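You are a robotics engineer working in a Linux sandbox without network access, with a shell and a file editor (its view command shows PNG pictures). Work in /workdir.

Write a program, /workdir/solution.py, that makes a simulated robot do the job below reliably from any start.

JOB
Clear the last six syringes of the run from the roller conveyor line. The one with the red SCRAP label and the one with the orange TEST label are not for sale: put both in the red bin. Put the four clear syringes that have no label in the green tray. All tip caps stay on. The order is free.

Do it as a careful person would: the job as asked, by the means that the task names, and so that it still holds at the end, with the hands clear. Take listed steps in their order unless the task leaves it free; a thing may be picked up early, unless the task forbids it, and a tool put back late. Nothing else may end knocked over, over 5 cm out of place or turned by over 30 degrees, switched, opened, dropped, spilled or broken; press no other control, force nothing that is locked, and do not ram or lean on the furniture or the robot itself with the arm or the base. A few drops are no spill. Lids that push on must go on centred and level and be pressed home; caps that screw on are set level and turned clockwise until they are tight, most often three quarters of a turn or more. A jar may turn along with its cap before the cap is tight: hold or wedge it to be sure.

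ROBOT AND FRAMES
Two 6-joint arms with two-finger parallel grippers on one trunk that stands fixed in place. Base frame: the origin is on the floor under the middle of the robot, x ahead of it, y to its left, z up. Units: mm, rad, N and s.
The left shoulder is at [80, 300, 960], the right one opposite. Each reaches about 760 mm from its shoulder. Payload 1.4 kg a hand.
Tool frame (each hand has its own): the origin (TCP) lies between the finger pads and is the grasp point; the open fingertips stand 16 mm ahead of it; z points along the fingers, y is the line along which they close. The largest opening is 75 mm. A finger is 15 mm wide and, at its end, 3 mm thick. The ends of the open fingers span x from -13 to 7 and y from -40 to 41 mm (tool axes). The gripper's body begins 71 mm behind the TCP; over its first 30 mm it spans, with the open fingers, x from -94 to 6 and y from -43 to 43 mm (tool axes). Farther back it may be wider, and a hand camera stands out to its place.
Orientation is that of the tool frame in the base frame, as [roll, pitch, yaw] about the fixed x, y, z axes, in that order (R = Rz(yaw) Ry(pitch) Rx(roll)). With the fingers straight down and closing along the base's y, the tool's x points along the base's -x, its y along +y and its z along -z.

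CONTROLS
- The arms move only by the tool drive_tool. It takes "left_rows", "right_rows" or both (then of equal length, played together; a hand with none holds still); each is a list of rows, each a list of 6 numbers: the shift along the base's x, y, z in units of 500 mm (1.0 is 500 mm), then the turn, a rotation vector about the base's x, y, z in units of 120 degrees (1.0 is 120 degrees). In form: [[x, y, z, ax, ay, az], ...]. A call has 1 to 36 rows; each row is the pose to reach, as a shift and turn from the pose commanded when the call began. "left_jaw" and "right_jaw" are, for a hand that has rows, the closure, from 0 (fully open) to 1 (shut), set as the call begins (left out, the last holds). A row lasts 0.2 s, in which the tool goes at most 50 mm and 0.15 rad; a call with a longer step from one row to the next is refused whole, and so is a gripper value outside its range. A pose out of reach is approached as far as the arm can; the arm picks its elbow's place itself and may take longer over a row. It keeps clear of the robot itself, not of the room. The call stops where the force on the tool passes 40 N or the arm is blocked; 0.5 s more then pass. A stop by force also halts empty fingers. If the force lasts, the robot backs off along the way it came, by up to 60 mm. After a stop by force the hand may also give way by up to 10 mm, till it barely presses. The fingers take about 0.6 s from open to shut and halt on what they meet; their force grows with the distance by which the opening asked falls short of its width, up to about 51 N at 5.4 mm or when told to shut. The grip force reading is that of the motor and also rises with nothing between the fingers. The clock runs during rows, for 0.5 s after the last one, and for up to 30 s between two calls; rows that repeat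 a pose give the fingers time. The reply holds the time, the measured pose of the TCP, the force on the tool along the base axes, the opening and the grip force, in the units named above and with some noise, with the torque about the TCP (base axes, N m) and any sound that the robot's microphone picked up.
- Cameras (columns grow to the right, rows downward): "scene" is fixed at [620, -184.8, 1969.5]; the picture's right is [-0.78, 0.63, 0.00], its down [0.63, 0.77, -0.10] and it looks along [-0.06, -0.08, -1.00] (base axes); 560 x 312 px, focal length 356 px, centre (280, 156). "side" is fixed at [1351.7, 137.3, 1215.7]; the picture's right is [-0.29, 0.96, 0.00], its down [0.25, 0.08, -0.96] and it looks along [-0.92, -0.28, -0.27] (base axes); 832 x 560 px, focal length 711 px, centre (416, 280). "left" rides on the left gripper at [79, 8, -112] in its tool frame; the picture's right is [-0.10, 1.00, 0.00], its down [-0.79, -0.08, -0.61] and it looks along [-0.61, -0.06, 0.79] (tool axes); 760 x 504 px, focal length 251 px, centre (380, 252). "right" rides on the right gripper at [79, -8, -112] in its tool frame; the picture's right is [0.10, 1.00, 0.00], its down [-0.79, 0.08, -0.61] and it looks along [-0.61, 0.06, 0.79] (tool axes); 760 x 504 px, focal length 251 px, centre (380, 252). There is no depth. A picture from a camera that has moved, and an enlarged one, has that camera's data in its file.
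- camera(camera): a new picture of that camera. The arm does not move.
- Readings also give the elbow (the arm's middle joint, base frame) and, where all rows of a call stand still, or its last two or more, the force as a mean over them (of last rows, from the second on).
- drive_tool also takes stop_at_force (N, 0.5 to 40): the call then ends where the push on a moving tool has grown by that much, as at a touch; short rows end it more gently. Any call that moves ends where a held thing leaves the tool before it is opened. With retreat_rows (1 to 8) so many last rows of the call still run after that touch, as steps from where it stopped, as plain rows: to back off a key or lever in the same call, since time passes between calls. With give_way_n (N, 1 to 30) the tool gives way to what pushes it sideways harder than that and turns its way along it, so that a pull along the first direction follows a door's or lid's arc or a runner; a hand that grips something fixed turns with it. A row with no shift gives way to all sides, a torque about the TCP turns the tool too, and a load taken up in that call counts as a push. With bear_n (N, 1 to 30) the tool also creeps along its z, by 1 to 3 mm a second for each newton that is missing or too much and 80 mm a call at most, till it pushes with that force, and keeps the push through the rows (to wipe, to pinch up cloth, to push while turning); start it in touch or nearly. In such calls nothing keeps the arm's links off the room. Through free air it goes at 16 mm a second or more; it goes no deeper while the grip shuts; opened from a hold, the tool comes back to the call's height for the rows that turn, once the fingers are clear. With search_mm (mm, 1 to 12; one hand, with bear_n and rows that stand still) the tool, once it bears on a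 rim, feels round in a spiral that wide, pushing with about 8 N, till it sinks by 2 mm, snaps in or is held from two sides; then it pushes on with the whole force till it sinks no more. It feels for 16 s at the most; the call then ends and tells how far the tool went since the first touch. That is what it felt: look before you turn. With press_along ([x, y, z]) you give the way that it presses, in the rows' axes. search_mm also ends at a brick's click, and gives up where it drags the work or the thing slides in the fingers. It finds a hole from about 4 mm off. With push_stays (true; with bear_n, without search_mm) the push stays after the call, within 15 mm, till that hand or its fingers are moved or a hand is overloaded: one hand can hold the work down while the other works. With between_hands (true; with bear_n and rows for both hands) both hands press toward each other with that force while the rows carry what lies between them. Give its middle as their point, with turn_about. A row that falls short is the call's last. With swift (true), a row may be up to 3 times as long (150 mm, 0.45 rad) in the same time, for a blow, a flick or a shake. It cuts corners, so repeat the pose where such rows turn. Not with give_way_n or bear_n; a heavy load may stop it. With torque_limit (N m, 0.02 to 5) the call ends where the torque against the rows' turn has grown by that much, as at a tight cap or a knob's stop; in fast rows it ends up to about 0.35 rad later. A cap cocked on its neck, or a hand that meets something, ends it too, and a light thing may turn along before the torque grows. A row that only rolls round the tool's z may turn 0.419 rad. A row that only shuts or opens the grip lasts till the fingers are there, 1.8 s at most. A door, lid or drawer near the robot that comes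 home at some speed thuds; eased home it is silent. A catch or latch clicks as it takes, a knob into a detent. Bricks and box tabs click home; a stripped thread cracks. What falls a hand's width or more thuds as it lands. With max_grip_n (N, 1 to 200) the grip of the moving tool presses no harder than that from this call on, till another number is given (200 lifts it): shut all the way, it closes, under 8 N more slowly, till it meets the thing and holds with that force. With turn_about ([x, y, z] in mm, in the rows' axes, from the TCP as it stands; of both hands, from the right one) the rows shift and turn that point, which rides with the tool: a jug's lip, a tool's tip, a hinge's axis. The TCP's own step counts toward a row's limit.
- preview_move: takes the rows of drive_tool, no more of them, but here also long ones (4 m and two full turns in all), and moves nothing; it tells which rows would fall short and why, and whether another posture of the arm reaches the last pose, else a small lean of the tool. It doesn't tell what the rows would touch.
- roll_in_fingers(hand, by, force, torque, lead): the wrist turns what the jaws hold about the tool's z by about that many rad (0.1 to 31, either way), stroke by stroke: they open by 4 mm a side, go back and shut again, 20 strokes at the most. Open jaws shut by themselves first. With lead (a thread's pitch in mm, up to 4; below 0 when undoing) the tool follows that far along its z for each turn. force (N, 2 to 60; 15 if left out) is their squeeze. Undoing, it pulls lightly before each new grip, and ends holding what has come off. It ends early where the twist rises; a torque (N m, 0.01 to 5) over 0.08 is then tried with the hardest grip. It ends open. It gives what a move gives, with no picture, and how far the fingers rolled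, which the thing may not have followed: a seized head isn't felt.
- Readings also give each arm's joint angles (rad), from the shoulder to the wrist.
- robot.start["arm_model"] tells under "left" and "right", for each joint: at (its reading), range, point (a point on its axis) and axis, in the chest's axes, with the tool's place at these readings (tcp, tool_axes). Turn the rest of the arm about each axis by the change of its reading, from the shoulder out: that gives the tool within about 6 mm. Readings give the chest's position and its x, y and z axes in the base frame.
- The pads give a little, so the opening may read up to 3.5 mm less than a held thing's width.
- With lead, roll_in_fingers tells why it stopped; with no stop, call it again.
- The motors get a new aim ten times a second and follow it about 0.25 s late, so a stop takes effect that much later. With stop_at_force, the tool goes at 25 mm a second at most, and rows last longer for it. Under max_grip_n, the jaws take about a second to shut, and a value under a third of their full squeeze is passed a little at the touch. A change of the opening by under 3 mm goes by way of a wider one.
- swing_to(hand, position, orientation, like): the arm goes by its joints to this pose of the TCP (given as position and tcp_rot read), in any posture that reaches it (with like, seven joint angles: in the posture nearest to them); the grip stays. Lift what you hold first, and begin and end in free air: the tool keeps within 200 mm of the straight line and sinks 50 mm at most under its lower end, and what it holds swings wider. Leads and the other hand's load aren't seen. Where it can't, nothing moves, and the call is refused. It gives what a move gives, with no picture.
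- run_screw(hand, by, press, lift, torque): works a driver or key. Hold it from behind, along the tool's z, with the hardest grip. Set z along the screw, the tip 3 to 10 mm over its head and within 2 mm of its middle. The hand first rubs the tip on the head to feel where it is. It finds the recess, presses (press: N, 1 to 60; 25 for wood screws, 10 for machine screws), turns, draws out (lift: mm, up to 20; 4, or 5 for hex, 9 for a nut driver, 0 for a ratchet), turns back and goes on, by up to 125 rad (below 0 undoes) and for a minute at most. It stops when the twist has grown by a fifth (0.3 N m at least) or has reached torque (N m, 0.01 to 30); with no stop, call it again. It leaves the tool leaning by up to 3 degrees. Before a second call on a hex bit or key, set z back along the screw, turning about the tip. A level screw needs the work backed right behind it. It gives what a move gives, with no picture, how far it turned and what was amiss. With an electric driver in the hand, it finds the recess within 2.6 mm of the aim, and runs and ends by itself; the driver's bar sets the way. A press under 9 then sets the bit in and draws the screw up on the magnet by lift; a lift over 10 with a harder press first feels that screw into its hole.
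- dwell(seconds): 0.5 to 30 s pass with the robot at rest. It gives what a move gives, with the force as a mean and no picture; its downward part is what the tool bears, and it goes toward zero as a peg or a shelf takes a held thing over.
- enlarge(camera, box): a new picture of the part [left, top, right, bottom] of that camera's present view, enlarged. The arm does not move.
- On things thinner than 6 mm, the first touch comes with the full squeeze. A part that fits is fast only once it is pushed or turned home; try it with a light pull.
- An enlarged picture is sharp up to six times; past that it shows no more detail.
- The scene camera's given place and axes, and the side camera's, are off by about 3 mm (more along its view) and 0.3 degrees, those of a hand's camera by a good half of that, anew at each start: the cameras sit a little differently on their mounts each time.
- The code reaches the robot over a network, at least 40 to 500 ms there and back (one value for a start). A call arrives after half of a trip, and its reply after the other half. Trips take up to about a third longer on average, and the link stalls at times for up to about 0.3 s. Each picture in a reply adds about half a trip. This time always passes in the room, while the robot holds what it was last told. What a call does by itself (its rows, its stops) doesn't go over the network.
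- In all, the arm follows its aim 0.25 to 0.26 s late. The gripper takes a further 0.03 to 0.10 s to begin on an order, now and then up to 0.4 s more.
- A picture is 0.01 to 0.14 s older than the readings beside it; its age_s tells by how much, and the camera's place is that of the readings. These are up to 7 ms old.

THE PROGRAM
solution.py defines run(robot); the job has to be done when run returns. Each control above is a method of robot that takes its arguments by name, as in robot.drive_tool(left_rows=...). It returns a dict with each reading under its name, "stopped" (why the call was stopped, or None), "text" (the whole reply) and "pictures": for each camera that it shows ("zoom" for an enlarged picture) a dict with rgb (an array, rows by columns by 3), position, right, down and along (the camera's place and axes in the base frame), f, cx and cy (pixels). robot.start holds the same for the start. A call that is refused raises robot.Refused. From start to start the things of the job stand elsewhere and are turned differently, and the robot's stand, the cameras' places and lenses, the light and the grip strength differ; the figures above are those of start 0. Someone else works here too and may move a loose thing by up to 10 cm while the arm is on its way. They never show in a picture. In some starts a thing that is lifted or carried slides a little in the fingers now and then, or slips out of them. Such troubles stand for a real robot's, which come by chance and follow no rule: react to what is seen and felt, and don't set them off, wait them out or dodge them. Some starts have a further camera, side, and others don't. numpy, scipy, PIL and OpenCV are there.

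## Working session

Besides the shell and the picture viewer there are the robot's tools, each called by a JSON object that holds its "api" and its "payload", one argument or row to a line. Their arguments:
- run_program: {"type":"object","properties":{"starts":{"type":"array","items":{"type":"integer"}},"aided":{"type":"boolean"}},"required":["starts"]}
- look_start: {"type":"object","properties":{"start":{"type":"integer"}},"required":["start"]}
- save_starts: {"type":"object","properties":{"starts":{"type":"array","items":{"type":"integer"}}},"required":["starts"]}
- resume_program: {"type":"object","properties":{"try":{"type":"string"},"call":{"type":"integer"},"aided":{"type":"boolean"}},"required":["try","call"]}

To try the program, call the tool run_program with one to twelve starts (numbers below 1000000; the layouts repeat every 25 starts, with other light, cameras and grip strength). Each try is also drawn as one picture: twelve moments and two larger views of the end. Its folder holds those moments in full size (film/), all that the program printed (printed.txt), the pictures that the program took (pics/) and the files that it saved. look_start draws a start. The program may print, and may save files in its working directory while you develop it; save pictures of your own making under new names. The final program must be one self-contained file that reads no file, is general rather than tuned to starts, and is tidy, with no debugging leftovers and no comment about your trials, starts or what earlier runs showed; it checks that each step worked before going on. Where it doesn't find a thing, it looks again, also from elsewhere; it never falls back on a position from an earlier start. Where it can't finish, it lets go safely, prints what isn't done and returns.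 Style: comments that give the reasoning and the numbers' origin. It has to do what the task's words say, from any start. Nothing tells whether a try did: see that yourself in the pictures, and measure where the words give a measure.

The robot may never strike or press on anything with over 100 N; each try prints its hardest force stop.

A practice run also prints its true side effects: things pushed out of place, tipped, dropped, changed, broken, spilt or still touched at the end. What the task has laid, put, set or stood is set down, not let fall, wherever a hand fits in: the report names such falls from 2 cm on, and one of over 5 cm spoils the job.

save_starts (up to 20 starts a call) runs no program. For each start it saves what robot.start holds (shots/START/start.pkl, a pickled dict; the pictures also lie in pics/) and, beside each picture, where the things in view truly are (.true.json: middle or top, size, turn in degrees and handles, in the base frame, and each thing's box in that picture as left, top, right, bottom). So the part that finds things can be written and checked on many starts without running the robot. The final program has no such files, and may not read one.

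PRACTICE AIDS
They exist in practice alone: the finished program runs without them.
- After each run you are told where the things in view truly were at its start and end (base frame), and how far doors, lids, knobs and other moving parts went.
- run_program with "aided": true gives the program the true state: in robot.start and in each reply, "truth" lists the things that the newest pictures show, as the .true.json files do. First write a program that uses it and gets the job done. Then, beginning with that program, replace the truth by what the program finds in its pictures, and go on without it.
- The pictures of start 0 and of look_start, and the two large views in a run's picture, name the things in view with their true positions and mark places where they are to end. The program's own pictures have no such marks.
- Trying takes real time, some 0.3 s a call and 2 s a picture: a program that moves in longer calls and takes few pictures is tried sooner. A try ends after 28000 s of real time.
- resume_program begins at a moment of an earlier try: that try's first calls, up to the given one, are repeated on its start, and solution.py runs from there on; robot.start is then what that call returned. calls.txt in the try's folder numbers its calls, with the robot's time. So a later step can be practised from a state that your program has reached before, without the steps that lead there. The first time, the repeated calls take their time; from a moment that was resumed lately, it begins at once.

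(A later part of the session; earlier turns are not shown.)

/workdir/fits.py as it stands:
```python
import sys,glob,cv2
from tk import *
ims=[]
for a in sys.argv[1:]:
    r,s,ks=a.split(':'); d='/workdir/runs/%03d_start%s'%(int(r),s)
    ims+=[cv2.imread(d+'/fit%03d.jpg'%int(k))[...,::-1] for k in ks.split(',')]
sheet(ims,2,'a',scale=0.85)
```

{"api": "run_program", "payload": {
  "starts": [55,56,57,58,59,60,61,62,64,65,66,67]
}}

```text
start 55: the program ran to its end; ended at 258 s after 193 calls; force stops 0; side effects: none; picture: runs/017_start55/film.png
truly, at the start (base frame, mm): syringe middle [521.0, -568.0, 890.0], turned 0.0 degrees; syringe tray middle [608.0, -349.0, 870.0], turned -97.0 degrees; syringe middle [394.0, -567.0, 890.0], turned 0.0 degrees; syringe middle [331.0, -566.0, 890.0], turned 0.0 degrees; syringe middle [267.0, -567.0, 890.0], turned 0.0 degrees; test syringe middle [458.0, -563.0, 890.0], turned 180.0 degrees; reject bin middle [635.0, -175.0, 897.0], turned 90.0 degrees; scrap syringe middle [204.0, -563.0, 890.0], turned 180.0 degrees; syringe plunger middle [204.0, -584.0, 890.0], slid to -0.0 (shut 0.0, open 66.0); tip cap middle [203.0, -497.0, 890.0], turned 180.0 degrees; syringe plunger middle [267.0, -588.0, 890.0], slid to 0.0 (shut 0.0, open 66.0); tip cap middle [267.0, -501.0, 891.0], turned 0.0 degrees; syringe plunger middle [331.0, -587.0, 890.0], slid to 0.0 (shut 0.0, open 66.0); tip cap middle [331.0, -500.0, 891.0], turned 0.0 degrees; roller chain middle [346.0, -560.0, 879.0], slid to -0.0 (shut -4.0, open 36.0); syringe plunger middle [394.0, -588.0, 890.0], slid to -0.0 (shut 0.0, open 66.0)
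truly, at the end (base frame, mm): syringe middle [621.0, -328.0, 875.0], turned 85.0 degrees; syringe tray middle [608.0, -349.0, 870.0], turned -97.0 degrees; syringe middle [617.0, -364.0, 875.0], turned 80.0 degrees; syringe middle [611.0, -397.0, 875.0], turned 74.0 degrees; syringe middle [623.0, -299.0, 875.0], turned 84.0 degrees; test syringe middle [648.0, -170.0, 875.0], turned -88.0 degrees; reject bin middle [635.0, -175.0, 897.0], turned 90.0 degrees; scrap syringe middle [646.0, -137.0, 875.0], turned -89.0 degrees; tip cap middle [558.0, -291.0, 872.0], turned 84.0 degrees; tip cap middle [555.0, -322.0, 872.0], turned 85.0 degrees; tip cap middle [582.0, -170.0, 872.0], turned -87.0 degrees; tip cap middle [580.0, -137.0, 872.0], turned -89.0 degrees; tip cap middle [552.0, -356.0, 872.0], turned 80.0 degrees; tip cap middle [546.0, -389.0, 872.0], turned 74.0 degrees; roller chain middle [346.0, -560.0, 879.0], slid to -0.0 (shut -4.0, open 36.0); syringe plunger middle [644.0, -301.0, 876.0], slid to -0.0 (shut 0.0, open 66.0)
truly, parts that move: syringe plunger slides from 0 (shut) to 66 (open) mm: -0 at the start, -0 to -0 on the way, -0 at the end; roller chain slides from -4 (shut) to 36 (open) mm: -0 at the start, -0 to -0 on the way, -0 at the end; conveyor emergency stop slides from 0 (shut) to 8 (open) mm: 0 at the start, 0 to 0 on the way, 0 at the end; speed dial turns from 0 (shut) to 100 (open) degrees: 50 at the start, 50 to 50 on the way, 50 at the end
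Done: 4 of 4 syringes seen in the green tray.
Done: 2 of 2 syringes seen in the red bin.

start 56: the program ran to its end; ended at 363 s after 206 calls; force stops 0; side effects: none; picture: runs/017_start56/film.png
truly, at the start (base frame, mm): syringe middle [471.0, -568.0, 890.0], turned 0.0 degrees; syringe tray middle [568.0, -341.0, 870.0], turned 2.0 degrees; syringe middle [344.0, -567.0, 890.0], turned 0.0 degrees; syringe middle [281.0, -566.0, 890.0], turned 0.0 degrees; syringe middle [217.0, -567.0, 890.0], turned 0.0 degrees; test syringe middle [408.0, -563.0, 890.0], turned 180.0 degrees; reject bin middle [585.0, -175.0, 897.0], turned 90.0 degrees; scrap syringe middle [154.0, -563.0, 890.0], turned 180.0 degrees; tip cap middle [153.0, -497.0, 890.0], turned 180.0 degrees; syringe plunger middle [154.0, -584.0, 890.0], slid to -0.0 (shut 0.0, open 66.0); tip cap middle [217.0, -501.0, 891.0], turned 0.0 degrees; syringe plunger middle [217.0, -588.0, 890.0], slid to 0.0 (shut 0.0, open 66.0); tip cap middle [281.0, -500.0, 891.0], turned 0.0 degrees; syringe plunger middle [281.0, -587.0, 890.0], slid to 0.0 (shut 0.0, open 66.0); roller chain middle [296.0, -560.0, 879.0], slid to -0.0 (shut -4.0, open 36.0); tip cap middle [344.0, -501.0, 891.0], turned 0.0 degrees
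truly, at the end (base frame, mm): syringe middle [547.0, -348.0, 875.0], turned 11.0 degrees; syringe tray middle [569.0, -342.0, 870.0], turned 2.0 degrees; syringe middle [585.0, -352.0, 875.0], turned 5.0 degrees; syringe middle [622.0, -349.0, 875.0], turned -6.0 degrees; syringe middle [523.0, -341.0, 875.0], turned -179.0 degrees; test syringe middle [597.0, -142.0, 875.0], turned -90.0 degrees; reject bin middle [585.0, -173.0, 897.0], turned 90.0 degrees; scrap syringe middle [596.0, -188.0, 875.0], turned -91.0 degrees; tip cap middle [530.0, -187.0, 872.0], turned -91.0 degrees; tip cap middle [531.0, -141.0, 872.0], turned -90.0 degrees; syringe plunger middle [523.0, -320.0, 876.0], slid to -0.0 (shut 0.0, open 66.0); tip cap middle [545.0, -282.0, 872.0], turned 11.0 degrees; tip cap middle [579.0, -286.0, 872.0], turned 5.0 degrees; syringe plunger middle [547.0, -369.0, 876.0], slid to -0.0 (shut 0.0, open 66.0); tip cap middle [523.0, -407.0, 872.0], turned -179.0 degrees; roller chain middle [296.0, -560.0, 879.0], slid to -0.0 (shut -4.0, open 36.0)
truly, parts that move: syringe plunger slides from 0 (shut) to 66 (open) mm: -0 at the start, -0 to -0 on the way, -0 at the end; roller chain slides from -4 (shut) to 36 (open) mm: -0 at the start, -0 to -0 on the way, -0 at the end; conveyor emergency stop slides from 0 (shut) to 8 (open) mm: 0 at the start, 0 to 0 on the way, 0 at the end; speed dial turns from 0 (shut) to 100 (open) degrees: 50 at the start, 50 to 50 on the way, 50 at the end
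Backing off, since the green tray does not look as expected.
Done: 4 of 4 syringes seen in the green tray.
Done: 2 of 2 syringes seen in the red bin.

start 57: the program ran to its end; ended at 251 s after 195 calls; force stops 0; side effects: none; picture: runs/017_start57/film.png
truly, at the start (base frame, mm): syringe middle [471.0, -568.0, 890.0], turned 0.0 degrees; syringe tray middle [585.0, -330.0, 870.0], turned 90.0 degrees; syringe middle [344.0, -567.0, 890.0], turned 0.0 degrees; syringe middle [281.0, -566.0, 890.0], turned 0.0 degrees; syringe middle [217.0, -567.0, 890.0], turned 0.0 degrees; test syringe middle [408.0, -563.0, 890.0], turned 180.0 degrees; reject bin middle [567.0, -170.0, 897.0], turned 98.0 degrees; scrap syringe middle [154.0, -563.0, 890.0], turned 180.0 degrees; tip cap middle [153.0, -497.0, 890.0], turned 180.0 degrees; syringe plunger middle [154.0, -584.0, 890.0], slid to -0.0 (shut 0.0, open 66.0); tip cap middle [217.0, -501.0, 891.0], turned 0.0 degrees; syringe plunger middle [217.0, -588.0, 890.0], slid to 0.0 (shut 0.0, open 66.0); tip cap middle [281.0, -500.0, 891.0], turned 0.0 degrees; syringe plunger middle [281.0, -587.0, 890.0], slid to 0.0 (shut 0.0, open 66.0); roller chain middle [296.0, -560.0, 879.0], slid to -0.0 (shut -4.0, open 36.0); tip cap middle [344.0, -501.0, 891.0], turned 0.0 degrees
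truly, at the end (base frame, mm): syringe middle [592.0, -343.0, 875.0], turned 92.0 degrees; syringe tray middle [585.0, -330.0, 870.0], turned 90.0 degrees; syringe middle [588.0, -282.0, 875.0], turned 86.0 degrees; syringe middle [592.0, -378.0, 875.0], turned 88.0 degrees; syringe middle [594.0, -314.0, 875.0], turned 91.0 degrees; test syringe middle [575.0, -143.0, 875.0], turned -80.0 degrees; reject bin middle [567.0, -170.0, 897.0], turned 98.0 degrees; scrap syringe middle [581.0, -184.0, 875.0], turned -81.0 degrees; tip cap middle [510.0, -153.0, 872.0], turned -79.0 degrees; tip cap middle [516.0, -194.0, 872.0], turned -81.0 degrees; tip cap middle [522.0, -276.0, 872.0], turned 86.0 degrees; tip cap middle [528.0, -313.0, 872.0], turned 91.0 degrees; tip cap middle [526.0, -344.0, 872.0], turned 92.0 degrees; tip cap middle [526.0, -377.0, 872.0], turned 88.0 degrees; syringe plunger middle [596.0, -140.0, 876.0], slid to -0.0 (shut 0.0, open 66.0); syringe plunger middle [602.0, -181.0, 876.0], slid to 0.0 (shut 0.0, open 66.0)
truly, parts that move: syringe plunger slides from 0 (shut) to 66 (open) mm: -0 at the start, -0 to -0 on the way, 0 at the end; roller chain slides from -4 (shut) to 36 (open) mm: -0 at the start, -0 to -0 on the way, -0 at the end; conveyor emergency stop slides from 0 (shut) to 8 (open) mm: 0 at the start, 0 to 0 on the way, 0 at the end; speed dial turns from 0 (shut) to 100 (open) degrees: 50 at the start, 50 to 50 on the way, 50 at the end
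Done: 4 of 4 syringes seen in the green tray.
Done: 2 of 2 syringes seen in the red bin.

start 58: the program ran to its end; ended at 344 s after 242 calls; force stops 0; side effects: none; picture: runs/017_start58/film.png
truly, at the start (base frame, mm): syringe middle [521.0, -568.0, 890.0], turned 0.0 degrees; syringe tray middle [613.0, -341.0, 870.0], turned 106.0 degrees; syringe middle [394.0, -567.0, 890.0], turned 0.0 degrees; syringe middle [331.0, -566.0, 890.0], turned 0.0 degrees; syringe middle [267.0, -567.0, 890.0], turned 0.0 degrees; test syringe middle [458.0, -563.0, 890.0], turned 180.0 degrees; reject bin middle [635.0, -175.0, 897.0], turned 90.0 degrees; scrap syringe middle [204.0, -563.0, 890.0], turned 180.0 degrees; tip cap middle [203.0, -497.0, 890.0], turned 180.0 degrees; syringe plunger middle [204.0, -584.0, 890.0], slid to -0.0 (shut 0.0, open 66.0); tip cap middle [267.0, -501.0, 891.0], turned 0.0 degrees; syringe plunger middle [267.0, -588.0, 890.0], slid to 0.0 (shut 0.0, open 66.0); tip cap middle [331.0, -500.0, 891.0], turned 0.0 degrees; syringe plunger middle [331.0, -587.0, 890.0], slid to 0.0 (shut 0.0, open 66.0); roller chain middle [346.0, -560.0, 879.0], slid to -0.0 (shut -4.0, open 36.0); tip cap middle [394.0, -501.0, 891.0], turned 0.0 degrees
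truly, at the end (base frame, mm): syringe middle [621.0, -352.0, 875.0], turned 108.0 degrees; syringe tray middle [613.0, -339.0, 870.0], turned 106.0 degrees; syringe middle [607.0, -286.0, 875.0], turned 101.0 degrees; syringe middle [617.0, -317.0, 875.0], turned 102.0 degrees; syringe middle [634.0, -382.0, 875.0], turned 108.0 degrees; test syringe middle [648.0, -143.0, 875.0], turned -87.0 degrees; reject bin middle [635.0, -175.0, 897.0], turned 90.0 degrees; scrap syringe middle [648.0, -181.0, 875.0], turned -103.0 degrees; tip cap middle [545.0, -307.0, 872.0], turned 101.0 degrees; tip cap middle [554.0, -337.0, 872.0], turned 102.0 degrees; tip cap middle [584.0, -165.0, 872.0], turned -103.0 degrees; tip cap middle [582.0, -143.0, 872.0], turned -87.0 degrees; tip cap middle [558.0, -371.0, 872.0], turned 108.0 degrees; roller chain middle [346.0, -560.0, 879.0], slid to -0.0 (shut -4.0, open 36.0); tip cap middle [571.0, -401.0, 872.0], turned 108.0 degrees; syringe plunger middle [627.0, -279.0, 876.0], slid to 0.0 (shut 0.0, open 66.0)
truly, parts that move: syringe plunger slides from 0 (shut) to 66 (open) mm: -0 at the start, -0 to -0 on the way, 0 at the end; roller chain slides from -4 (shut) to 36 (open) mm: -0 at the start, -0 to -0 on the way, -0 at the end; speed dial turns from 0 (shut) to 100 (open) degrees: 50 at the start, 50 to 50 on the way, 50 at the end; conveyor emergency stop slides from 0 (shut) to 8 (open) mm: 0 at the start, 0 to 0 on the way, 0 at the end
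Backing off, since the green tray does not look as expected.
Backing off, since the green tray does not look as expected.
Done: 4 of 4 syringes seen in the green tray.
Done: 2 of 2 syringes seen in the red bin.

start 59: the program ran to its end; ended at 334 s after 202 calls; force stops 0; side effects: none; picture: runs/017_start59/film.png
truly, at the start (base frame, mm): syringe middle [521.0, -618.0, 890.0], turned 0.0 degrees; syringe tray middle [619.0, -377.0, 870.0], turned -109.0 degrees; syringe middle [394.0, -617.0, 890.0], turned 0.0 degrees; syringe middle [331.0, -616.0, 890.0], turned 0.0 degrees; syringe middle [267.0, -617.0, 890.0], turned 0.0 degrees; test syringe middle [458.0, -613.0, 890.0], turned 180.0 degrees; reject bin middle [599.0, -142.0, 897.0], turned -176.0 degrees; scrap syringe middle [204.0, -613.0, 890.0], turned 180.0 degrees; tip cap middle [203.0, -547.0, 890.0], turned 180.0 degrees; syringe plunger middle [204.0, -634.0, 890.0], slid to -0.0 (shut 0.0, open 66.0); tip cap middle [267.0, -551.0, 891.0], turned 0.0 degrees; syringe plunger middle [267.0, -638.0, 890.0], slid to 0.0 (shut 0.0, open 66.0); tip cap middle [331.0, -550.0, 891.0], turned 0.0 degrees; syringe plunger middle [331.0, -637.0, 890.0], slid to 0.0 (shut 0.0, open 66.0); roller chain middle [346.0, -610.0, 879.0], slid to -0.0 (shut -4.0, open 36.0); tip cap middle [394.0, -551.0, 891.0], turned 0.0 degrees
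truly, at the end (base frame, mm): syringe middle [635.0, -362.0, 875.0], turned 73.0 degrees; syringe tray middle [619.0, -377.0, 870.0], turned -109.0 degrees; syringe middle [622.0, -393.0, 875.0], turned 69.0 degrees; syringe middle [609.0, -430.0, 875.0], turned 69.0 degrees; syringe middle [642.0, -331.0, 875.0], turned 74.0 degrees; test syringe middle [633.0, -130.0, 875.0], turned 11.0 degrees; reject bin middle [599.0, -142.0, 897.0], turned -176.0 degrees; scrap syringe middle [605.0, -151.0, 875.0], turned -177.0 degrees; tip cap middle [579.0, -310.0, 872.0], turned 74.0 degrees; tip cap middle [572.0, -341.0, 872.0], turned 73.0 degrees; tip cap middle [559.0, -372.0, 872.0], turned 69.0 degrees; syringe plunger middle [605.0, -172.0, 876.0], slid to 0.0 (shut 0.0, open 66.0); tip cap middle [547.0, -407.0, 872.0], turned 69.0 degrees; tip cap middle [603.0, -85.0, 872.0], turned -177.0 degrees; syringe plunger middle [629.0, -110.0, 876.0], slid to -0.0 (shut 0.0, open 66.0); tip cap middle [647.0, -195.0, 872.0], turned 11.0 degrees
truly, parts that move: syringe plunger slides from 0 (shut) to 66 (open) mm: -0 at the start, -0 to -0 on the way, -0 at the end; roller chain slides from -4 (shut) to 36 (open) mm: -0 at the start, -0 to -0 on the way, -0 at the end; conveyor emergency stop slides from 0 (shut) to 8 (open) mm: 0 at the start, 0 to 0 on the way, 0 at the end; speed dial turns from 0 (shut) to 100 (open) degrees: 50 at the start, 50 to 50 on the way, 50 at the end
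Done: 4 of 4 syringes seen in the green tray.
Done: 2 of 2 syringes seen in the red bin.

start 60: the program ran to its end; ended at 577 s after 392 calls; force stops 0; side effects: none; picture: runs/017_start60/film.png
truly, at the start (base frame, mm): syringe middle [521.0, -568.0, 890.0], turned 0.0 degrees; syringe tray middle [621.0, -348.0, 872.0], turned -178.0 degrees; syringe middle [394.0, -567.0, 890.0], turned 0.0 degrees; syringe middle [331.0, -566.0, 890.0], turned 0.0 degrees; syringe middle [267.0, -567.0, 890.0], turned 0.0 degrees; test syringe middle [458.0, -563.0, 890.0], turned 180.0 degrees; reject bin middle [626.0, -175.0, 897.0], turned -91.0 degrees; scrap syringe middle [204.0, -563.0, 890.0], turned 180.0 degrees; tip cap middle [203.0, -497.0, 890.0], turned 180.0 degrees; syringe plunger middle [204.0, -584.0, 890.0], slid to -0.0 (shut 0.0, open 66.0); tip cap middle [267.0, -501.0, 891.0], turned 0.0 degrees; syringe plunger middle [267.0, -588.0, 890.0], slid to 0.0 (shut 0.0, open 66.0); tip cap middle [331.0, -500.0, 891.0], turned 0.0 degrees; syringe plunger middle [331.0, -587.0, 890.0], slid to 0.0 (shut 0.0, open 66.0); roller chain middle [346.0, -560.0, 879.0], slid to -0.0 (shut -4.0, open 36.0); tip cap middle [394.0, -501.0, 891.0], turned 0.0 degrees
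truly, at the end (base frame, mm): syringe middle [600.0, -351.0, 877.0], turned 6.0 degrees; syringe tray middle [621.0, -348.0, 872.0], turned -178.0 degrees; syringe middle [571.0, -350.0, 877.0], turned 0.0 degrees; syringe middle [633.0, -335.0, 876.0], turned 10.0 degrees; syringe middle [674.0, -334.0, 876.0], turned -179.0 degrees; test syringe middle [637.0, -144.0, 875.0], turned -86.0 degrees; reject bin middle [626.0, -175.0, 897.0], turned -91.0 degrees; scrap syringe middle [637.0, -176.0, 875.0], turned -97.0 degrees; tip cap middle [571.0, -169.0, 872.0], turned -97.0 degrees; tip cap middle [569.0, -284.0, 873.0], turned 0.0 degrees; tip cap middle [571.0, -143.0, 872.0], turned -86.0 degrees; tip cap middle [597.0, -285.0, 873.0], turned 6.0 degrees; syringe plunger middle [572.0, -371.0, 878.0], slid to 0.0 (shut 0.0, open 66.0); roller chain middle [346.0, -560.0, 879.0], slid to -0.0 (shut -4.0, open 36.0); syringe plunger middle [601.0, -372.0, 878.0], slid to -0.0 (shut 0.0, open 66.0); syringe plunger middle [632.0, -314.0, 877.0], slid to 0.0 (shut 0.0, open 66.0)
truly, parts that move: syringe plunger slides from 0 (shut) to 66 (open) mm: -0 at the start, -0 to -0 on the way, 0 at the end; roller chain slides from -4 (shut) to 36 (open) mm: -0 at the start, -0 to -0 on the way, -0 at the end; conveyor emergency stop slides from 0 (shut) to 8 (open) mm: 0 at the start, 0 to 0 on the way, 0 at the end; speed dial turns from 0 (shut) to 100 (open) degrees: 50 at the start, 50 to 50 on the way, 50 at the end
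Backing off, since the green tray does not look as expected.
Backing off, since the green tray does not look as expected.
Backing off, since the green tray does not look as expected.
Backing off, since the green tray does not look as expected.
Backing off, since the green tray does not look as expected.
Backing off, since the green tray does not look as expected.
Backing off, since the green tray does not look as expected.
Backing off, since the green tray does not look as expected.
Done: 4 of 4 syringes seen in the green tray.
Done: 2 of 2 syringes seen in the red bin.

start 61: the program ran to its end; ended at 260 s after 196 calls; force stops 0; side effects: none; picture: runs/017_start61/film.png
truly, at the start (base frame, mm): syringe middle [471.0, -618.0, 890.0], turned 0.0 degrees; syringe tray middle [576.0, -397.0, 870.0], turned -81.0 degrees; syringe middle [344.0, -617.0, 890.0], turned 0.0 degrees; syringe middle [281.0, -616.0, 890.0], turned 0.0 degrees; syringe middle [217.0, -617.0, 890.0], turned 0.0 degrees; test syringe middle [408.0, -613.0, 890.0], turned 180.0 degrees; reject bin middle [533.0, -199.0, 897.0], turned 5.0 degrees; scrap syringe middle [154.0, -613.0, 890.0], turned 180.0 degrees; tip cap middle [153.0, -547.0, 890.0], turned 180.0 degrees; tip cap middle [217.0, -551.0, 891.0], turned 0.0 degrees; syringe plunger middle [154.0, -634.0, 890.0], slid to -0.0 (shut 0.0, open 66.0); syringe plunger middle [217.0, -638.0, 890.0], slid to 0.0 (shut 0.0, open 66.0); tip cap middle [281.0, -550.0, 891.0], turned 0.0 degrees; syringe plunger middle [281.0, -637.0, 890.0], slid to 0.0 (shut 0.0, open 66.0); roller chain middle [296.0, -610.0, 879.0], slid to -0.0 (shut -4.0, open 36.0); tip cap middle [344.0, -551.0, 891.0], turned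 0.0 degrees
truly, at the end (base frame, mm): syringe middle [586.0, -410.0, 875.0], turned 102.0 degrees; syringe tray middle [576.0, -397.0, 870.0], turned -81.0 degrees; syringe middle [581.0, -379.0, 875.0], turned 97.0 degrees; syringe middle [577.0, -351.0, 875.0], turned 98.0 degrees; syringe middle [592.0, -445.0, 875.0], turned 101.0 degrees; test syringe middle [555.0, -186.0, 875.0], turned 5.0 degrees; reject bin middle [533.0, -199.0, 897.0], turned 5.0 degrees; scrap syringe middle [529.0, -211.0, 875.0], turned -169.0 degrees; tip cap middle [516.0, -146.0, 872.0], turned -169.0 degrees; syringe plunger middle [533.0, -232.0, 876.0], slid to 0.0 (shut 0.0, open 66.0); syringe plunger middle [553.0, -165.0, 876.0], slid to -0.0 (shut 0.0, open 66.0); tip cap middle [512.0, -361.0, 872.0], turned 97.0 degrees; tip cap middle [562.0, -251.0, 872.0], turned 5.0 degrees; tip cap middle [516.0, -390.0, 872.0], turned 97.0 degrees; tip cap middle [522.0, -423.0, 872.0], turned 102.0 degrees; tip cap middle [527.0, -456.0, 872.0], turned 101.0 degrees
truly, parts that move: syringe plunger slides from 0 (shut) to 66 (open) mm: -0 at the start, -0 to -0 on the way, -0 at the end; roller chain slides from -4 (shut) to 36 (open) mm: -0 at the start, -0 to -0 on the way, -0 at the end; conveyor emergency stop slides from 0 (shut) to 8 (open) mm: 0 at the start, 0 to 0 on the way, 0 at the end; speed dial turns from 0 (shut) to 100 (open) degrees: 50 at the start, 50 to 50 on the way, 50 at the end
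Done: 4 of 4 syringes seen in the green tray.
Done: 2 of 2 syringes seen in the red bin.

start 62: the program ran to its end; ended at 270 s after 209 calls; force stops 0; side effects: none; picture: runs/017_start62/film.png
truly, at the start (base frame, mm): syringe middle [521.0, -568.0, 890.0], turned 0.0 degrees; syringe tray middle [628.0, -348.0, 872.0], turned -105.0 degrees; syringe middle [394.0, -567.0, 890.0], turned 0.0 degrees; syringe middle [331.0, -566.0, 890.0], turned 0.0 degrees; syringe middle [267.0, -567.0, 890.0], turned 0.0 degrees; test syringe middle [458.0, -563.0, 890.0], turned 180.0 degrees; reject bin middle [635.0, -175.0, 897.0], turned 90.0 degrees; scrap syringe middle [204.0, -563.0, 890.0], turned 180.0 degrees; syringe plunger middle [204.0, -584.0, 890.0], slid to -0.0 (shut 0.0, open 66.0); tip cap middle [203.0, -497.0, 890.0], turned 180.0 degrees; tip cap middle [267.0, -501.0, 891.0], turned 0.0 degrees; syringe plunger middle [267.0, -588.0, 890.0], slid to 0.0 (shut 0.0, open 66.0); syringe plunger middle [331.0, -587.0, 890.0], slid to 0.0 (shut 0.0, open 66.0); tip cap middle [331.0, -500.0, 891.0], turned 0.0 degrees; roller chain middle [346.0, -560.0, 879.0], slid to -0.0 (shut -4.0, open 36.0); tip cap middle [394.0, -501.0, 891.0], turned 0.0 degrees
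truly, at the end (base frame, mm): syringe middle [643.0, -326.0, 876.0], turned 76.0 degrees; syringe tray middle [629.0, -346.0, 872.0], turned -105.0 degrees; syringe middle [635.0, -359.0, 877.0], turned 71.0 degrees; syringe middle [623.0, -400.0, 878.0], turned 73.0 degrees; syringe middle [653.0, -295.0, 875.0], turned 75.0 degrees; test syringe middle [648.0, -169.0, 875.0], turned -88.0 degrees; reject bin middle [635.0, -175.0, 897.0], turned 90.0 degrees; scrap syringe middle [648.0, -136.0, 875.0], turned -90.0 degrees; tip cap middle [582.0, -168.0, 872.0], turned -88.0 degrees; tip cap middle [582.0, -135.0, 872.0], turned -90.0 degrees; tip cap middle [579.0, -310.0, 873.0], turned 76.0 degrees; tip cap middle [589.0, -278.0, 873.0], turned 75.0 degrees; tip cap middle [571.0, -344.0, 874.0], turned 71.0 degrees; tip cap middle [560.0, -381.0, 875.0], turned 73.0 degrees; roller chain middle [346.0, -560.0, 879.0], slid to -0.0 (shut -4.0, open 36.0); syringe plunger middle [669.0, -169.0, 876.0], slid to -0.0 (shut 0.0, open 66.0)
truly, parts that move: syringe plunger slides from 0 (shut) to 66 (open) mm: -0 at the start, -0 to -0 on the way, -0 at the end; roller chain slides from -4 (shut) to 36 (open) mm: -0 at the start, -0 to -0 on the way, -0 at the end; conveyor emergency stop slides from 0 (shut) to 8 (open) mm: 0 at the start, 0 to 0 on the way, 0 at the end; speed dial turns from 0 (shut) to 100 (open) degrees: 50 at the start, 50 to 50 on the way, 50 at the end
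Done: 4 of 4 syringes seen in the green tray.
Done: 2 of 2 syringes seen in the red bin.

start 64: the program ran to its end; ended at 309 s after 206 calls; force stops 0; side effects: none; picture: runs/017_start64/film.png
truly, at the start (base frame, mm): syringe middle [521.0, -568.0, 890.0], turned 0.0 degrees; syringe tray middle [606.0, -355.0, 870.0], turned -85.0 degrees; syringe middle [394.0, -567.0, 890.0], turned 0.0 degrees; syringe middle [331.0, -566.0, 890.0], turned 0.0 degrees; syringe middle [267.0, -567.0, 890.0], turned 0.0 degrees; test syringe middle [458.0, -563.0, 890.0], turned 180.0 degrees; reject bin middle [605.0, -140.0, 897.0], turned -179.0 degrees; scrap syringe middle [204.0, -563.0, 890.0], turned 180.0 degrees; syringe plunger middle [204.0, -584.0, 890.0], slid to -0.0 (shut 0.0, open 66.0); tip cap middle [203.0, -497.0, 890.0], turned 180.0 degrees; tip cap middle [267.0, -501.0, 891.0], turned 0.0 degrees; syringe plunger middle [267.0, -588.0, 890.0], slid to 0.0 (shut 0.0, open 66.0); tip cap middle [331.0, -500.0, 891.0], turned 0.0 degrees; syringe plunger middle [331.0, -587.0, 890.0], slid to 0.0 (shut 0.0, open 66.0); roller chain middle [346.0, -560.0, 879.0], slid to -0.0 (shut -4.0, open 36.0); tip cap middle [394.0, -501.0, 891.0], turned 0.0 degrees
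truly, at the end (base frame, mm): syringe middle [617.0, -369.0, 875.0], turned 97.0 degrees; syringe tray middle [606.0, -355.0, 870.0], turned -85.0 degrees; syringe middle [614.0, -340.0, 875.0], turned 93.0 degrees; syringe middle [609.0, -306.0, 875.0], turned 93.0 degrees; syringe middle [620.0, -401.0, 875.0], turned 97.0 degrees; test syringe middle [643.0, -130.0, 875.0], turned 1.0 degrees; reject bin middle [604.0, -140.0, 897.0], turned -179.0 degrees; scrap syringe middle [613.0, -152.0, 875.0], turned -180.0 degrees; tip cap middle [544.0, -312.0, 872.0], turned 93.0 degrees; tip cap middle [548.0, -346.0, 872.0], turned 93.0 degrees; tip cap middle [552.0, -375.0, 872.0], turned 97.0 degrees; roller chain middle [346.0, -560.0, 879.0], slid to -0.0 (shut -4.0, open 36.0); syringe plunger middle [612.0, -173.0, 876.0], slid to 0.0 (shut 0.0, open 66.0); tip cap middle [555.0, -408.0, 872.0], turned 97.0 degrees; tip cap middle [614.0, -86.0, 872.0], turned -180.0 degrees; tip cap middle [643.0, -196.0, 872.0], turned 1.0 degrees
truly, parts that move: syringe plunger slides from 0 (shut) to 66 (open) mm: -0 at the start, -0 to -0 on the way, 0 at the end; roller chain slides from -4 (shut) to 36 (open) mm: -0 at the start, -0 to -0 on the way, -0 at the end; conveyor emergency stop slides from 0 (shut) to 8 (open) mm: 0 at the start, 0 to 0 on the way, 0 at the end; speed dial turns from 0 (shut) to 100 (open) degrees: 50 at the start, 50 to 50 on the way, 50 at the end
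Backing off, since a syringe is not where it was.
Backing off, since a syringe is not where it was.
Done: 4 of 4 syringes seen in the green tray.
Done: 2 of 2 syringes seen in the red bin.

start 65: the program ran to its end; ended at 471 s after 282 calls; force stops 0; side effects: none; picture: runs/017_start65/film.png
truly, at the start (base frame, mm): syringe middle [471.0, -568.0, 890.0], turned 0.0 degrees; syringe tray middle [575.0, -343.0, 870.0], turned 103.0 degrees; syringe middle [344.0, -567.0, 890.0], turned 0.0 degrees; syringe middle [281.0, -566.0, 890.0], turned 0.0 degrees; syringe middle [217.0, -567.0, 890.0], turned 0.0 degrees; test syringe middle [408.0, -563.0, 890.0], turned 180.0 degrees; reject bin middle [572.0, -168.0, 897.0], turned -96.0 degrees; scrap syringe middle [154.0, -563.0, 890.0], turned 180.0 degrees; tip cap middle [153.0, -497.0, 890.0], turned 180.0 degrees; syringe plunger middle [154.0, -584.0, 890.0], slid to -0.0 (shut 0.0, open 66.0); tip cap middle [217.0, -501.0, 891.0], turned 0.0 degrees; syringe plunger middle [217.0, -588.0, 890.0], slid to 0.0 (shut 0.0, open 66.0); tip cap middle [281.0, -500.0, 891.0], turned 0.0 degrees; syringe plunger middle [281.0, -587.0, 890.0], slid to 0.0 (shut 0.0, open 66.0); roller chain middle [296.0, -560.0, 879.0], slid to -0.0 (shut -4.0, open 36.0); tip cap middle [344.0, -501.0, 891.0], turned 0.0 degrees
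truly, at the end (base frame, mm): syringe middle [587.0, -355.0, 875.0], turned 105.0 degrees; syringe tray middle [575.0, -343.0, 870.0], turned 103.0 degrees; syringe middle [580.0, -322.0, 875.0], turned 102.0 degrees; syringe middle [595.0, -388.0, 875.0], turned 48.0 degrees; syringe middle [571.0, -292.0, 875.0], turned 106.0 degrees; test syringe middle [586.0, -133.0, 875.0], turned -95.0 degrees; reject bin middle [572.0, -167.0, 897.0], turned -96.0 degrees; scrap syringe middle [582.0, -187.0, 875.0], turned -96.0 degrees; tip cap middle [517.0, -179.0, 872.0], turned -96.0 degrees; tip cap middle [507.0, -308.0, 872.0], turned 106.0 degrees; tip cap middle [521.0, -127.0, 872.0], turned -95.0 degrees; tip cap middle [516.0, -339.0, 872.0], turned 101.0 degrees; tip cap middle [523.0, -371.0, 872.0], turned 105.0 degrees; roller chain middle [296.0, -560.0, 879.0], slid to -0.0 (shut -4.0, open 36.0); tip cap middle [531.0, -403.0, 872.0], turned 48.0 degrees; syringe plunger middle [592.0, -287.0, 876.0], slid to 0.0 (shut 0.0, open 66.0)
truly, parts that move: syringe plunger slides from 0 (shut) to 66 (open) mm: -0 at the start, -0 to -0 on the way, 0 at the end; roller chain slides from -4 (shut) to 36 (open) mm: -0 at the start, -0 to -0 on the way, -0 at the end; speed dial turns from 0 (shut) to 100 (open) degrees: 50 at the start, 50 to 50 on the way, 50 at the end; conveyor emergency stop slides from 0 (shut) to 8 (open) mm: 0 at the start, 0 to 0 on the way, 0 at the end
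Backing off, since a syringe is not where it was.
Backing off, since a syringe is not where it was.
Backing off, since a syringe is not where it was.
Backing off, since a syringe is not where it was.
Backing off, since a syringe is not where it was.
Backing off, since a syringe is not where it was.
Done: 4 of 4 syringes seen in the green tray.
Done: 2 of 2 syringes seen in the red bin.

start 66: the program ran to its end; ended at 364 s after 263 calls; force stops 0; side effects: none; picture: runs/017_start66/film.png
truly, at the start (base frame, mm): syringe middle [471.0, -568.0, 890.0], turned 0.0 degrees; syringe tray middle [585.0, -330.0, 870.0], turned 90.0 degrees; syringe middle [344.0, -567.0, 890.0], turned 0.0 degrees; syringe middle [281.0, -566.0, 890.0], turned 0.0 degrees; syringe middle [217.0, -567.0, 890.0], turned 0.0 degrees; test syringe middle [408.0, -563.0, 890.0], turned 180.0 degrees; reject bin middle [553.0, -171.0, 897.0], turned 89.0 degrees; scrap syringe middle [154.0, -563.0, 890.0], turned 180.0 degrees; tip cap middle [153.0, -497.0, 890.0], turned 180.0 degrees; syringe plunger middle [154.0, -584.0, 890.0], slid to -0.0 (shut 0.0, open 66.0); tip cap middle [217.0, -501.0, 891.0], turned 0.0 degrees; syringe plunger middle [217.0, -588.0, 890.0], slid to 0.0 (shut 0.0, open 66.0); tip cap middle [281.0, -500.0, 891.0], turned 0.0 degrees; syringe plunger middle [281.0, -587.0, 890.0], slid to 0.0 (shut 0.0, open 66.0); roller chain middle [296.0, -560.0, 879.0], slid to -0.0 (shut -4.0, open 36.0); tip cap middle [344.0, -501.0, 891.0], turned 0.0 degrees
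truly, at the end (base frame, mm): syringe middle [593.0, -279.0, 875.0], turned 90.0 degrees; syringe tray middle [585.0, -330.0, 870.0], turned 90.0 degrees; syringe middle [591.0, -343.0, 875.0], turned 87.0 degrees; syringe middle [592.0, -379.0, 875.0], turned 88.0 degrees; syringe middle [592.0, -312.0, 875.0], turned 92.0 degrees; test syringe middle [567.0, -142.0, 875.0], turned -86.0 degrees; reject bin middle [553.0, -171.0, 897.0], turned 89.0 degrees; scrap syringe middle [563.0, -171.0, 875.0], turned -92.0 degrees; tip cap middle [497.0, -170.0, 872.0], turned -92.0 degrees; tip cap middle [501.0, -140.0, 872.0], turned -86.0 degrees; tip cap middle [527.0, -280.0, 872.0], turned 90.0 degrees; tip cap middle [526.0, -313.0, 872.0], turned 92.0 degrees; tip cap middle [525.0, -346.0, 872.0], turned 87.0 degrees; tip cap middle [526.0, -379.0, 872.0], turned 88.0 degrees; syringe plunger middle [584.0, -172.0, 876.0], slid to 0.0 (shut 0.0, open 66.0); syringe plunger middle [588.0, -143.0, 876.0], slid to -0.0 (shut 0.0, open 66.0)
truly, parts that move: syringe plunger slides from 0 (shut) to 66 (open) mm: -0 at the start, -0 to -0 on the way, -0 at the end; roller chain slides from -4 (shut) to 36 (open) mm: -0 at the start, -0 to -0 on the way, -0 at the end; conveyor emergency stop slides from 0 (shut) to 8 (open) mm: 0 at the start, 0 to 0 on the way, 0 at the end; speed dial turns from 0 (shut) to 100 (open) degrees: 50 at the start, 50 to 50 on the way, 50 at the end
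Backing off, since the green tray does not look as expected.
Backing off, since the green tray does not look as expected.
Backing off, since the green tray does not look as expected.
Done: 4 of 4 syringes seen in the green tray.
Done: 2 of 2 syringes seen in the red bin.

start 67: the program ran to its end; ended at 274 s after 191 calls; force stops 0; side effects: none; picture: runs/017_start67/film.png
truly, at the start (base frame, mm): syringe middle [521.0, -568.0, 890.0], turned 0.0 degrees; syringe tray middle [640.0, -359.0, 870.0], turned 88.0 degrees; syringe middle [394.0, -567.0, 890.0], turned 0.0 degrees; syringe middle [331.0, -566.0, 890.0], turned 0.0 degrees; syringe middle [267.0, -567.0, 890.0], turned 0.0 degrees; test syringe middle [458.0, -563.0, 890.0], turned 180.0 degrees; reject bin middle [635.0, -175.0, 897.0], turned 90.0 degrees; scrap syringe middle [204.0, -563.0, 890.0], turned 180.0 degrees; syringe plunger middle [204.0, -584.0, 890.0], slid to -0.0 (shut 0.0, open 66.0); tip cap middle [203.0, -497.0, 890.0], turned 180.0 degrees; tip cap middle [267.0, -501.0, 891.0], turned 0.0 degrees; syringe plunger middle [267.0, -588.0, 890.0], slid to 0.0 (shut 0.0, open 66.0); tip cap middle [331.0, -500.0, 891.0], turned 0.0 degrees; syringe plunger middle [331.0, -587.0, 890.0], slid to 0.0 (shut 0.0, open 66.0); roller chain middle [346.0, -560.0, 879.0], slid to -0.0 (shut -4.0, open 36.0); tip cap middle [394.0, -501.0, 891.0], turned 0.0 degrees
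truly, at the end (base frame, mm): syringe middle [651.0, -375.0, 875.0], turned 89.0 degrees; syringe tray middle [640.0, -359.0, 870.0], turned 88.0 degrees; syringe middle [650.0, -341.0, 875.0], turned 86.0 degrees; syringe middle [653.0, -310.0, 875.0], turned 85.0 degrees; syringe middle [649.0, -409.0, 875.0], turned 89.0 degrees; test syringe middle [649.0, -166.0, 875.0], turned -87.0 degrees; reject bin middle [635.0, -175.0, 897.0], turned 90.0 degrees; scrap syringe middle [644.0, -207.0, 875.0], turned -86.0 degrees; tip cap middle [578.0, -212.0, 872.0], turned -86.0 degrees; tip cap middle [583.0, -169.0, 872.0], turned -87.0 degrees; tip cap middle [587.0, -307.0, 872.0], turned 85.0 degrees; roller chain middle [346.0, -560.0, 879.0], slid to -0.0 (shut -4.0, open 36.0); tip cap middle [584.0, -338.0, 872.0], turned 86.0 degrees; tip cap middle [585.0, -372.0, 872.0], turned 89.0 degrees; tip cap middle [583.0, -406.0, 872.0], turned 89.0 degrees
truly, parts that move: syringe plunger slides from 0 (shut) to 66 (open) mm: -0 at the start, -0 to -0 on the way, -0 at the end; roller chain slides from -4 (shut) to 36 (open) mm: -0 at the start, -0 to -0 on the way, -0 at the end; conveyor emergency stop slides from 0 (shut) to 8 (open) mm: 0 at the start, 0 to 0 on the way, 0 at the end; speed dial turns from 0 (shut) to 100 (open) degrees: 50 at the start, 50 to 50 on the way, 50 at the end
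Done: 4 of 4 syringes seen in the green tray.
Done: 2 of 2 syringes seen in the red bin.
```

```bash
cd /workdir; for s in 56 58 60 66 64 65; do echo == $s; grep -B3 TROUBLE runs/017_start$s/notes.txt | grep -e fit | awk '{printf "(%s %s %s %s) ",$3,substr($4,6,3),$5,$6} NR%3==0 {print ""}'; echo; done | cut -c1-150; grep -h load runs/017_*/notes.txt | awk '$3<0.78' | cut -c1-90; grep -c 'survey [0-5]' runs/017_*/notes.txt | tr '\n' ' '
```

```text
== 56
(470 * 0.93 0.04) (471 * 0.94 0.08) (472 * 0.94 0.09) 

== 58
(29 * 0.89 0.01) (30 * 0.90 0.04) (31 * 0.89 0.04) 
(34 * 0.89 0.01) (35 * 0.88 0.02) (36 * 0.88 0.02) 

== 60
(20 * 0.08 0.00) (21 * 0.08 0.00) (22 * 0.07 0.00) 
(25 * 0.08 0.00) (26 * 0.08 0.00) (27 * 0.08 0.00) 
(30 * 0.06 0.00) (31 * 0.06 0.00) (32 * 0.06 0.00) 
(42 * 0.55 0.00) (43 * 0.55 0.00) (44 * 0.55 0.00) 
(47 * 0.57 0.00) (48 * 0.58 0.00) (49 * 0.57 0.00) 
(52 * 0.60 0.00) (53 * 0.60 0.00) (54 * 0.60 0.00) 
(92 * 0.81 0.01) (93 * 0.81 0.01) (94 * 0.82 0.01) 
(95 * 0.84 0.01) (96 * 0.84 0.01) (97 * 0.84 0.01) 

== 66
(39 * 0.60 0.03) (40 * 0.60 0.04) (41 * 0.60 0.03) 
(44 * 0.62 0.03) (45 * 0.62 0.03) (46 * 0.62 0.03) 
(49 * 0.62 0.02) (50 * 0.63 0.03) (51 * 0.63 0.03) 

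== 64
(61 * 0.88 0.50) (62 _sy 0.48 0.22) (63 _sy 0.48 0.38) 
(64 * 0.88 0.48) (65 _sy 0.46 0.25) (66 _sy 0.46 0.26) 

== 65
(65 * 0.94 0.67) (66 _sy 0.41 0.31) (67 _sy 0.34 0.13) 
(68 * 0.87 0.48) (69 _sy 0.47 0.25) (70 _sy 0.45 0.35) 
(71 * 0.90 0.16) (72 _sy 0.38 0.17) (73 _sy 0.53 0.38) 
(77 * 0.87 0.18) (78 _sy 0.38 0.18) (79 * 0.89 0.47) 
(80 _sy 0.48 0.26) (81 _sy 0.53 0.34) (82 * 0.90 0.40) 
(83 _sy 0.41 0.18) (84 _sy 0.41 0.18) 
 89.1 load 0.50 0.61 [-7.  -0.5 -4. ] [-0.2 12.1 -1.4]
 95.4 load 0.77 0.77 [ 0.  -0.   0.1] [ 0.  -0.7 -0.2]
139.2 load 0.63 0.79 [-3.  -0.5 -3.7] [ 0.1 10.3 -1. ]
188.3 load 0.68 0.68 [-1.4  0.  -0.1] [-0.  -0.2  0.1]
194.7 load 0.76 0.76 [-0.1 -0.1 -0.6] [ 0.   0.8 -0.3]
246.8 load 0.62 0.65 [-4.9 -0.4 -3.1] [ 0.1 18.  -1.4]
281.0 load 0.71 0.71 [ 0.8 -0.   0.5] [-0.   0.5  0.1]
287.2 load 0.75 0.75 [0.1 0.  0.8] [ 0.  -0.9  0.2]
 73.3 load 0.74 0.76 [-7.9 -0.3 -2.4] [ 0.1 12.1 -1.3]
192.9 load 0.73 0.73 [-2.3  0.2 -0.3] [ 0.  -0.5  0.7]
128.5 load 0.77 0.77 [-0.3 -0.1 -0.3] [-0.   1.9 -0.5]
 80.6 load 0.74 0.77 [-1.7 -0.  -1. ] [ 0.   1.5 -0.5]
158.6 load 0.77 0.77 [-0.6 -0.1 -0.3] [-0.   0.1 -0.2]
runs/017_start55/notes.txt:0 runs/017_start56/notes.txt:1 runs/017_start57/notes.txt:0 runs/017_start58/notes.txt:2 runs/017_start59/notes.txt:0 runs/017_start60/notes.txt:8 runs/017_start61/notes.txt:0 runs/017_start62/notes.txt:0 runs/017_start64/notes.txt:0 runs/017_start65/notes.txt:0 runs/017_start66/notes.txt:3 runs/017_start67/notes.txt:0 
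```

```bash
cd /workdir; grep -e ' load ' runs/017_*/notes.txt | awk '$4<0.75' | cut -c10-90; python fits.py 17:56:470 17:58:29 17:60:20,42,92 17:66:39 17:64:62 17:65:66
```

```text
start56/notes.txt: 89.1 load 0.50 0.61 [-7.  -0.5 -4. ] [-0.2 12.1 -1.4]
start56/notes.txt:188.3 load 0.68 0.68 [-1.4  0.  -0.1] [-0.  -0.2  0.1]
start56/notes.txt:246.8 load 0.62 0.65 [-4.9 -0.4 -3.1] [ 0.1 18.  -1.4]
start56/notes.txt:281.0 load 0.71 0.71 [ 0.8 -0.   0.5] [-0.   0.5  0.1]
start57/notes.txt: 73.3 load 0.74 0.76 [-7.9 -0.3 -2.4] [ 0.1 12.1 -1.3]
start57/notes.txt:192.9 load 0.73 0.73 [-2.3  0.2 -0.3] [ 0.  -0.5  0.7]
start61/notes.txt: 80.6 load 0.74 0.77 [-1.7 -0.  -1. ] [ 0.   1.5 -0.5]
```

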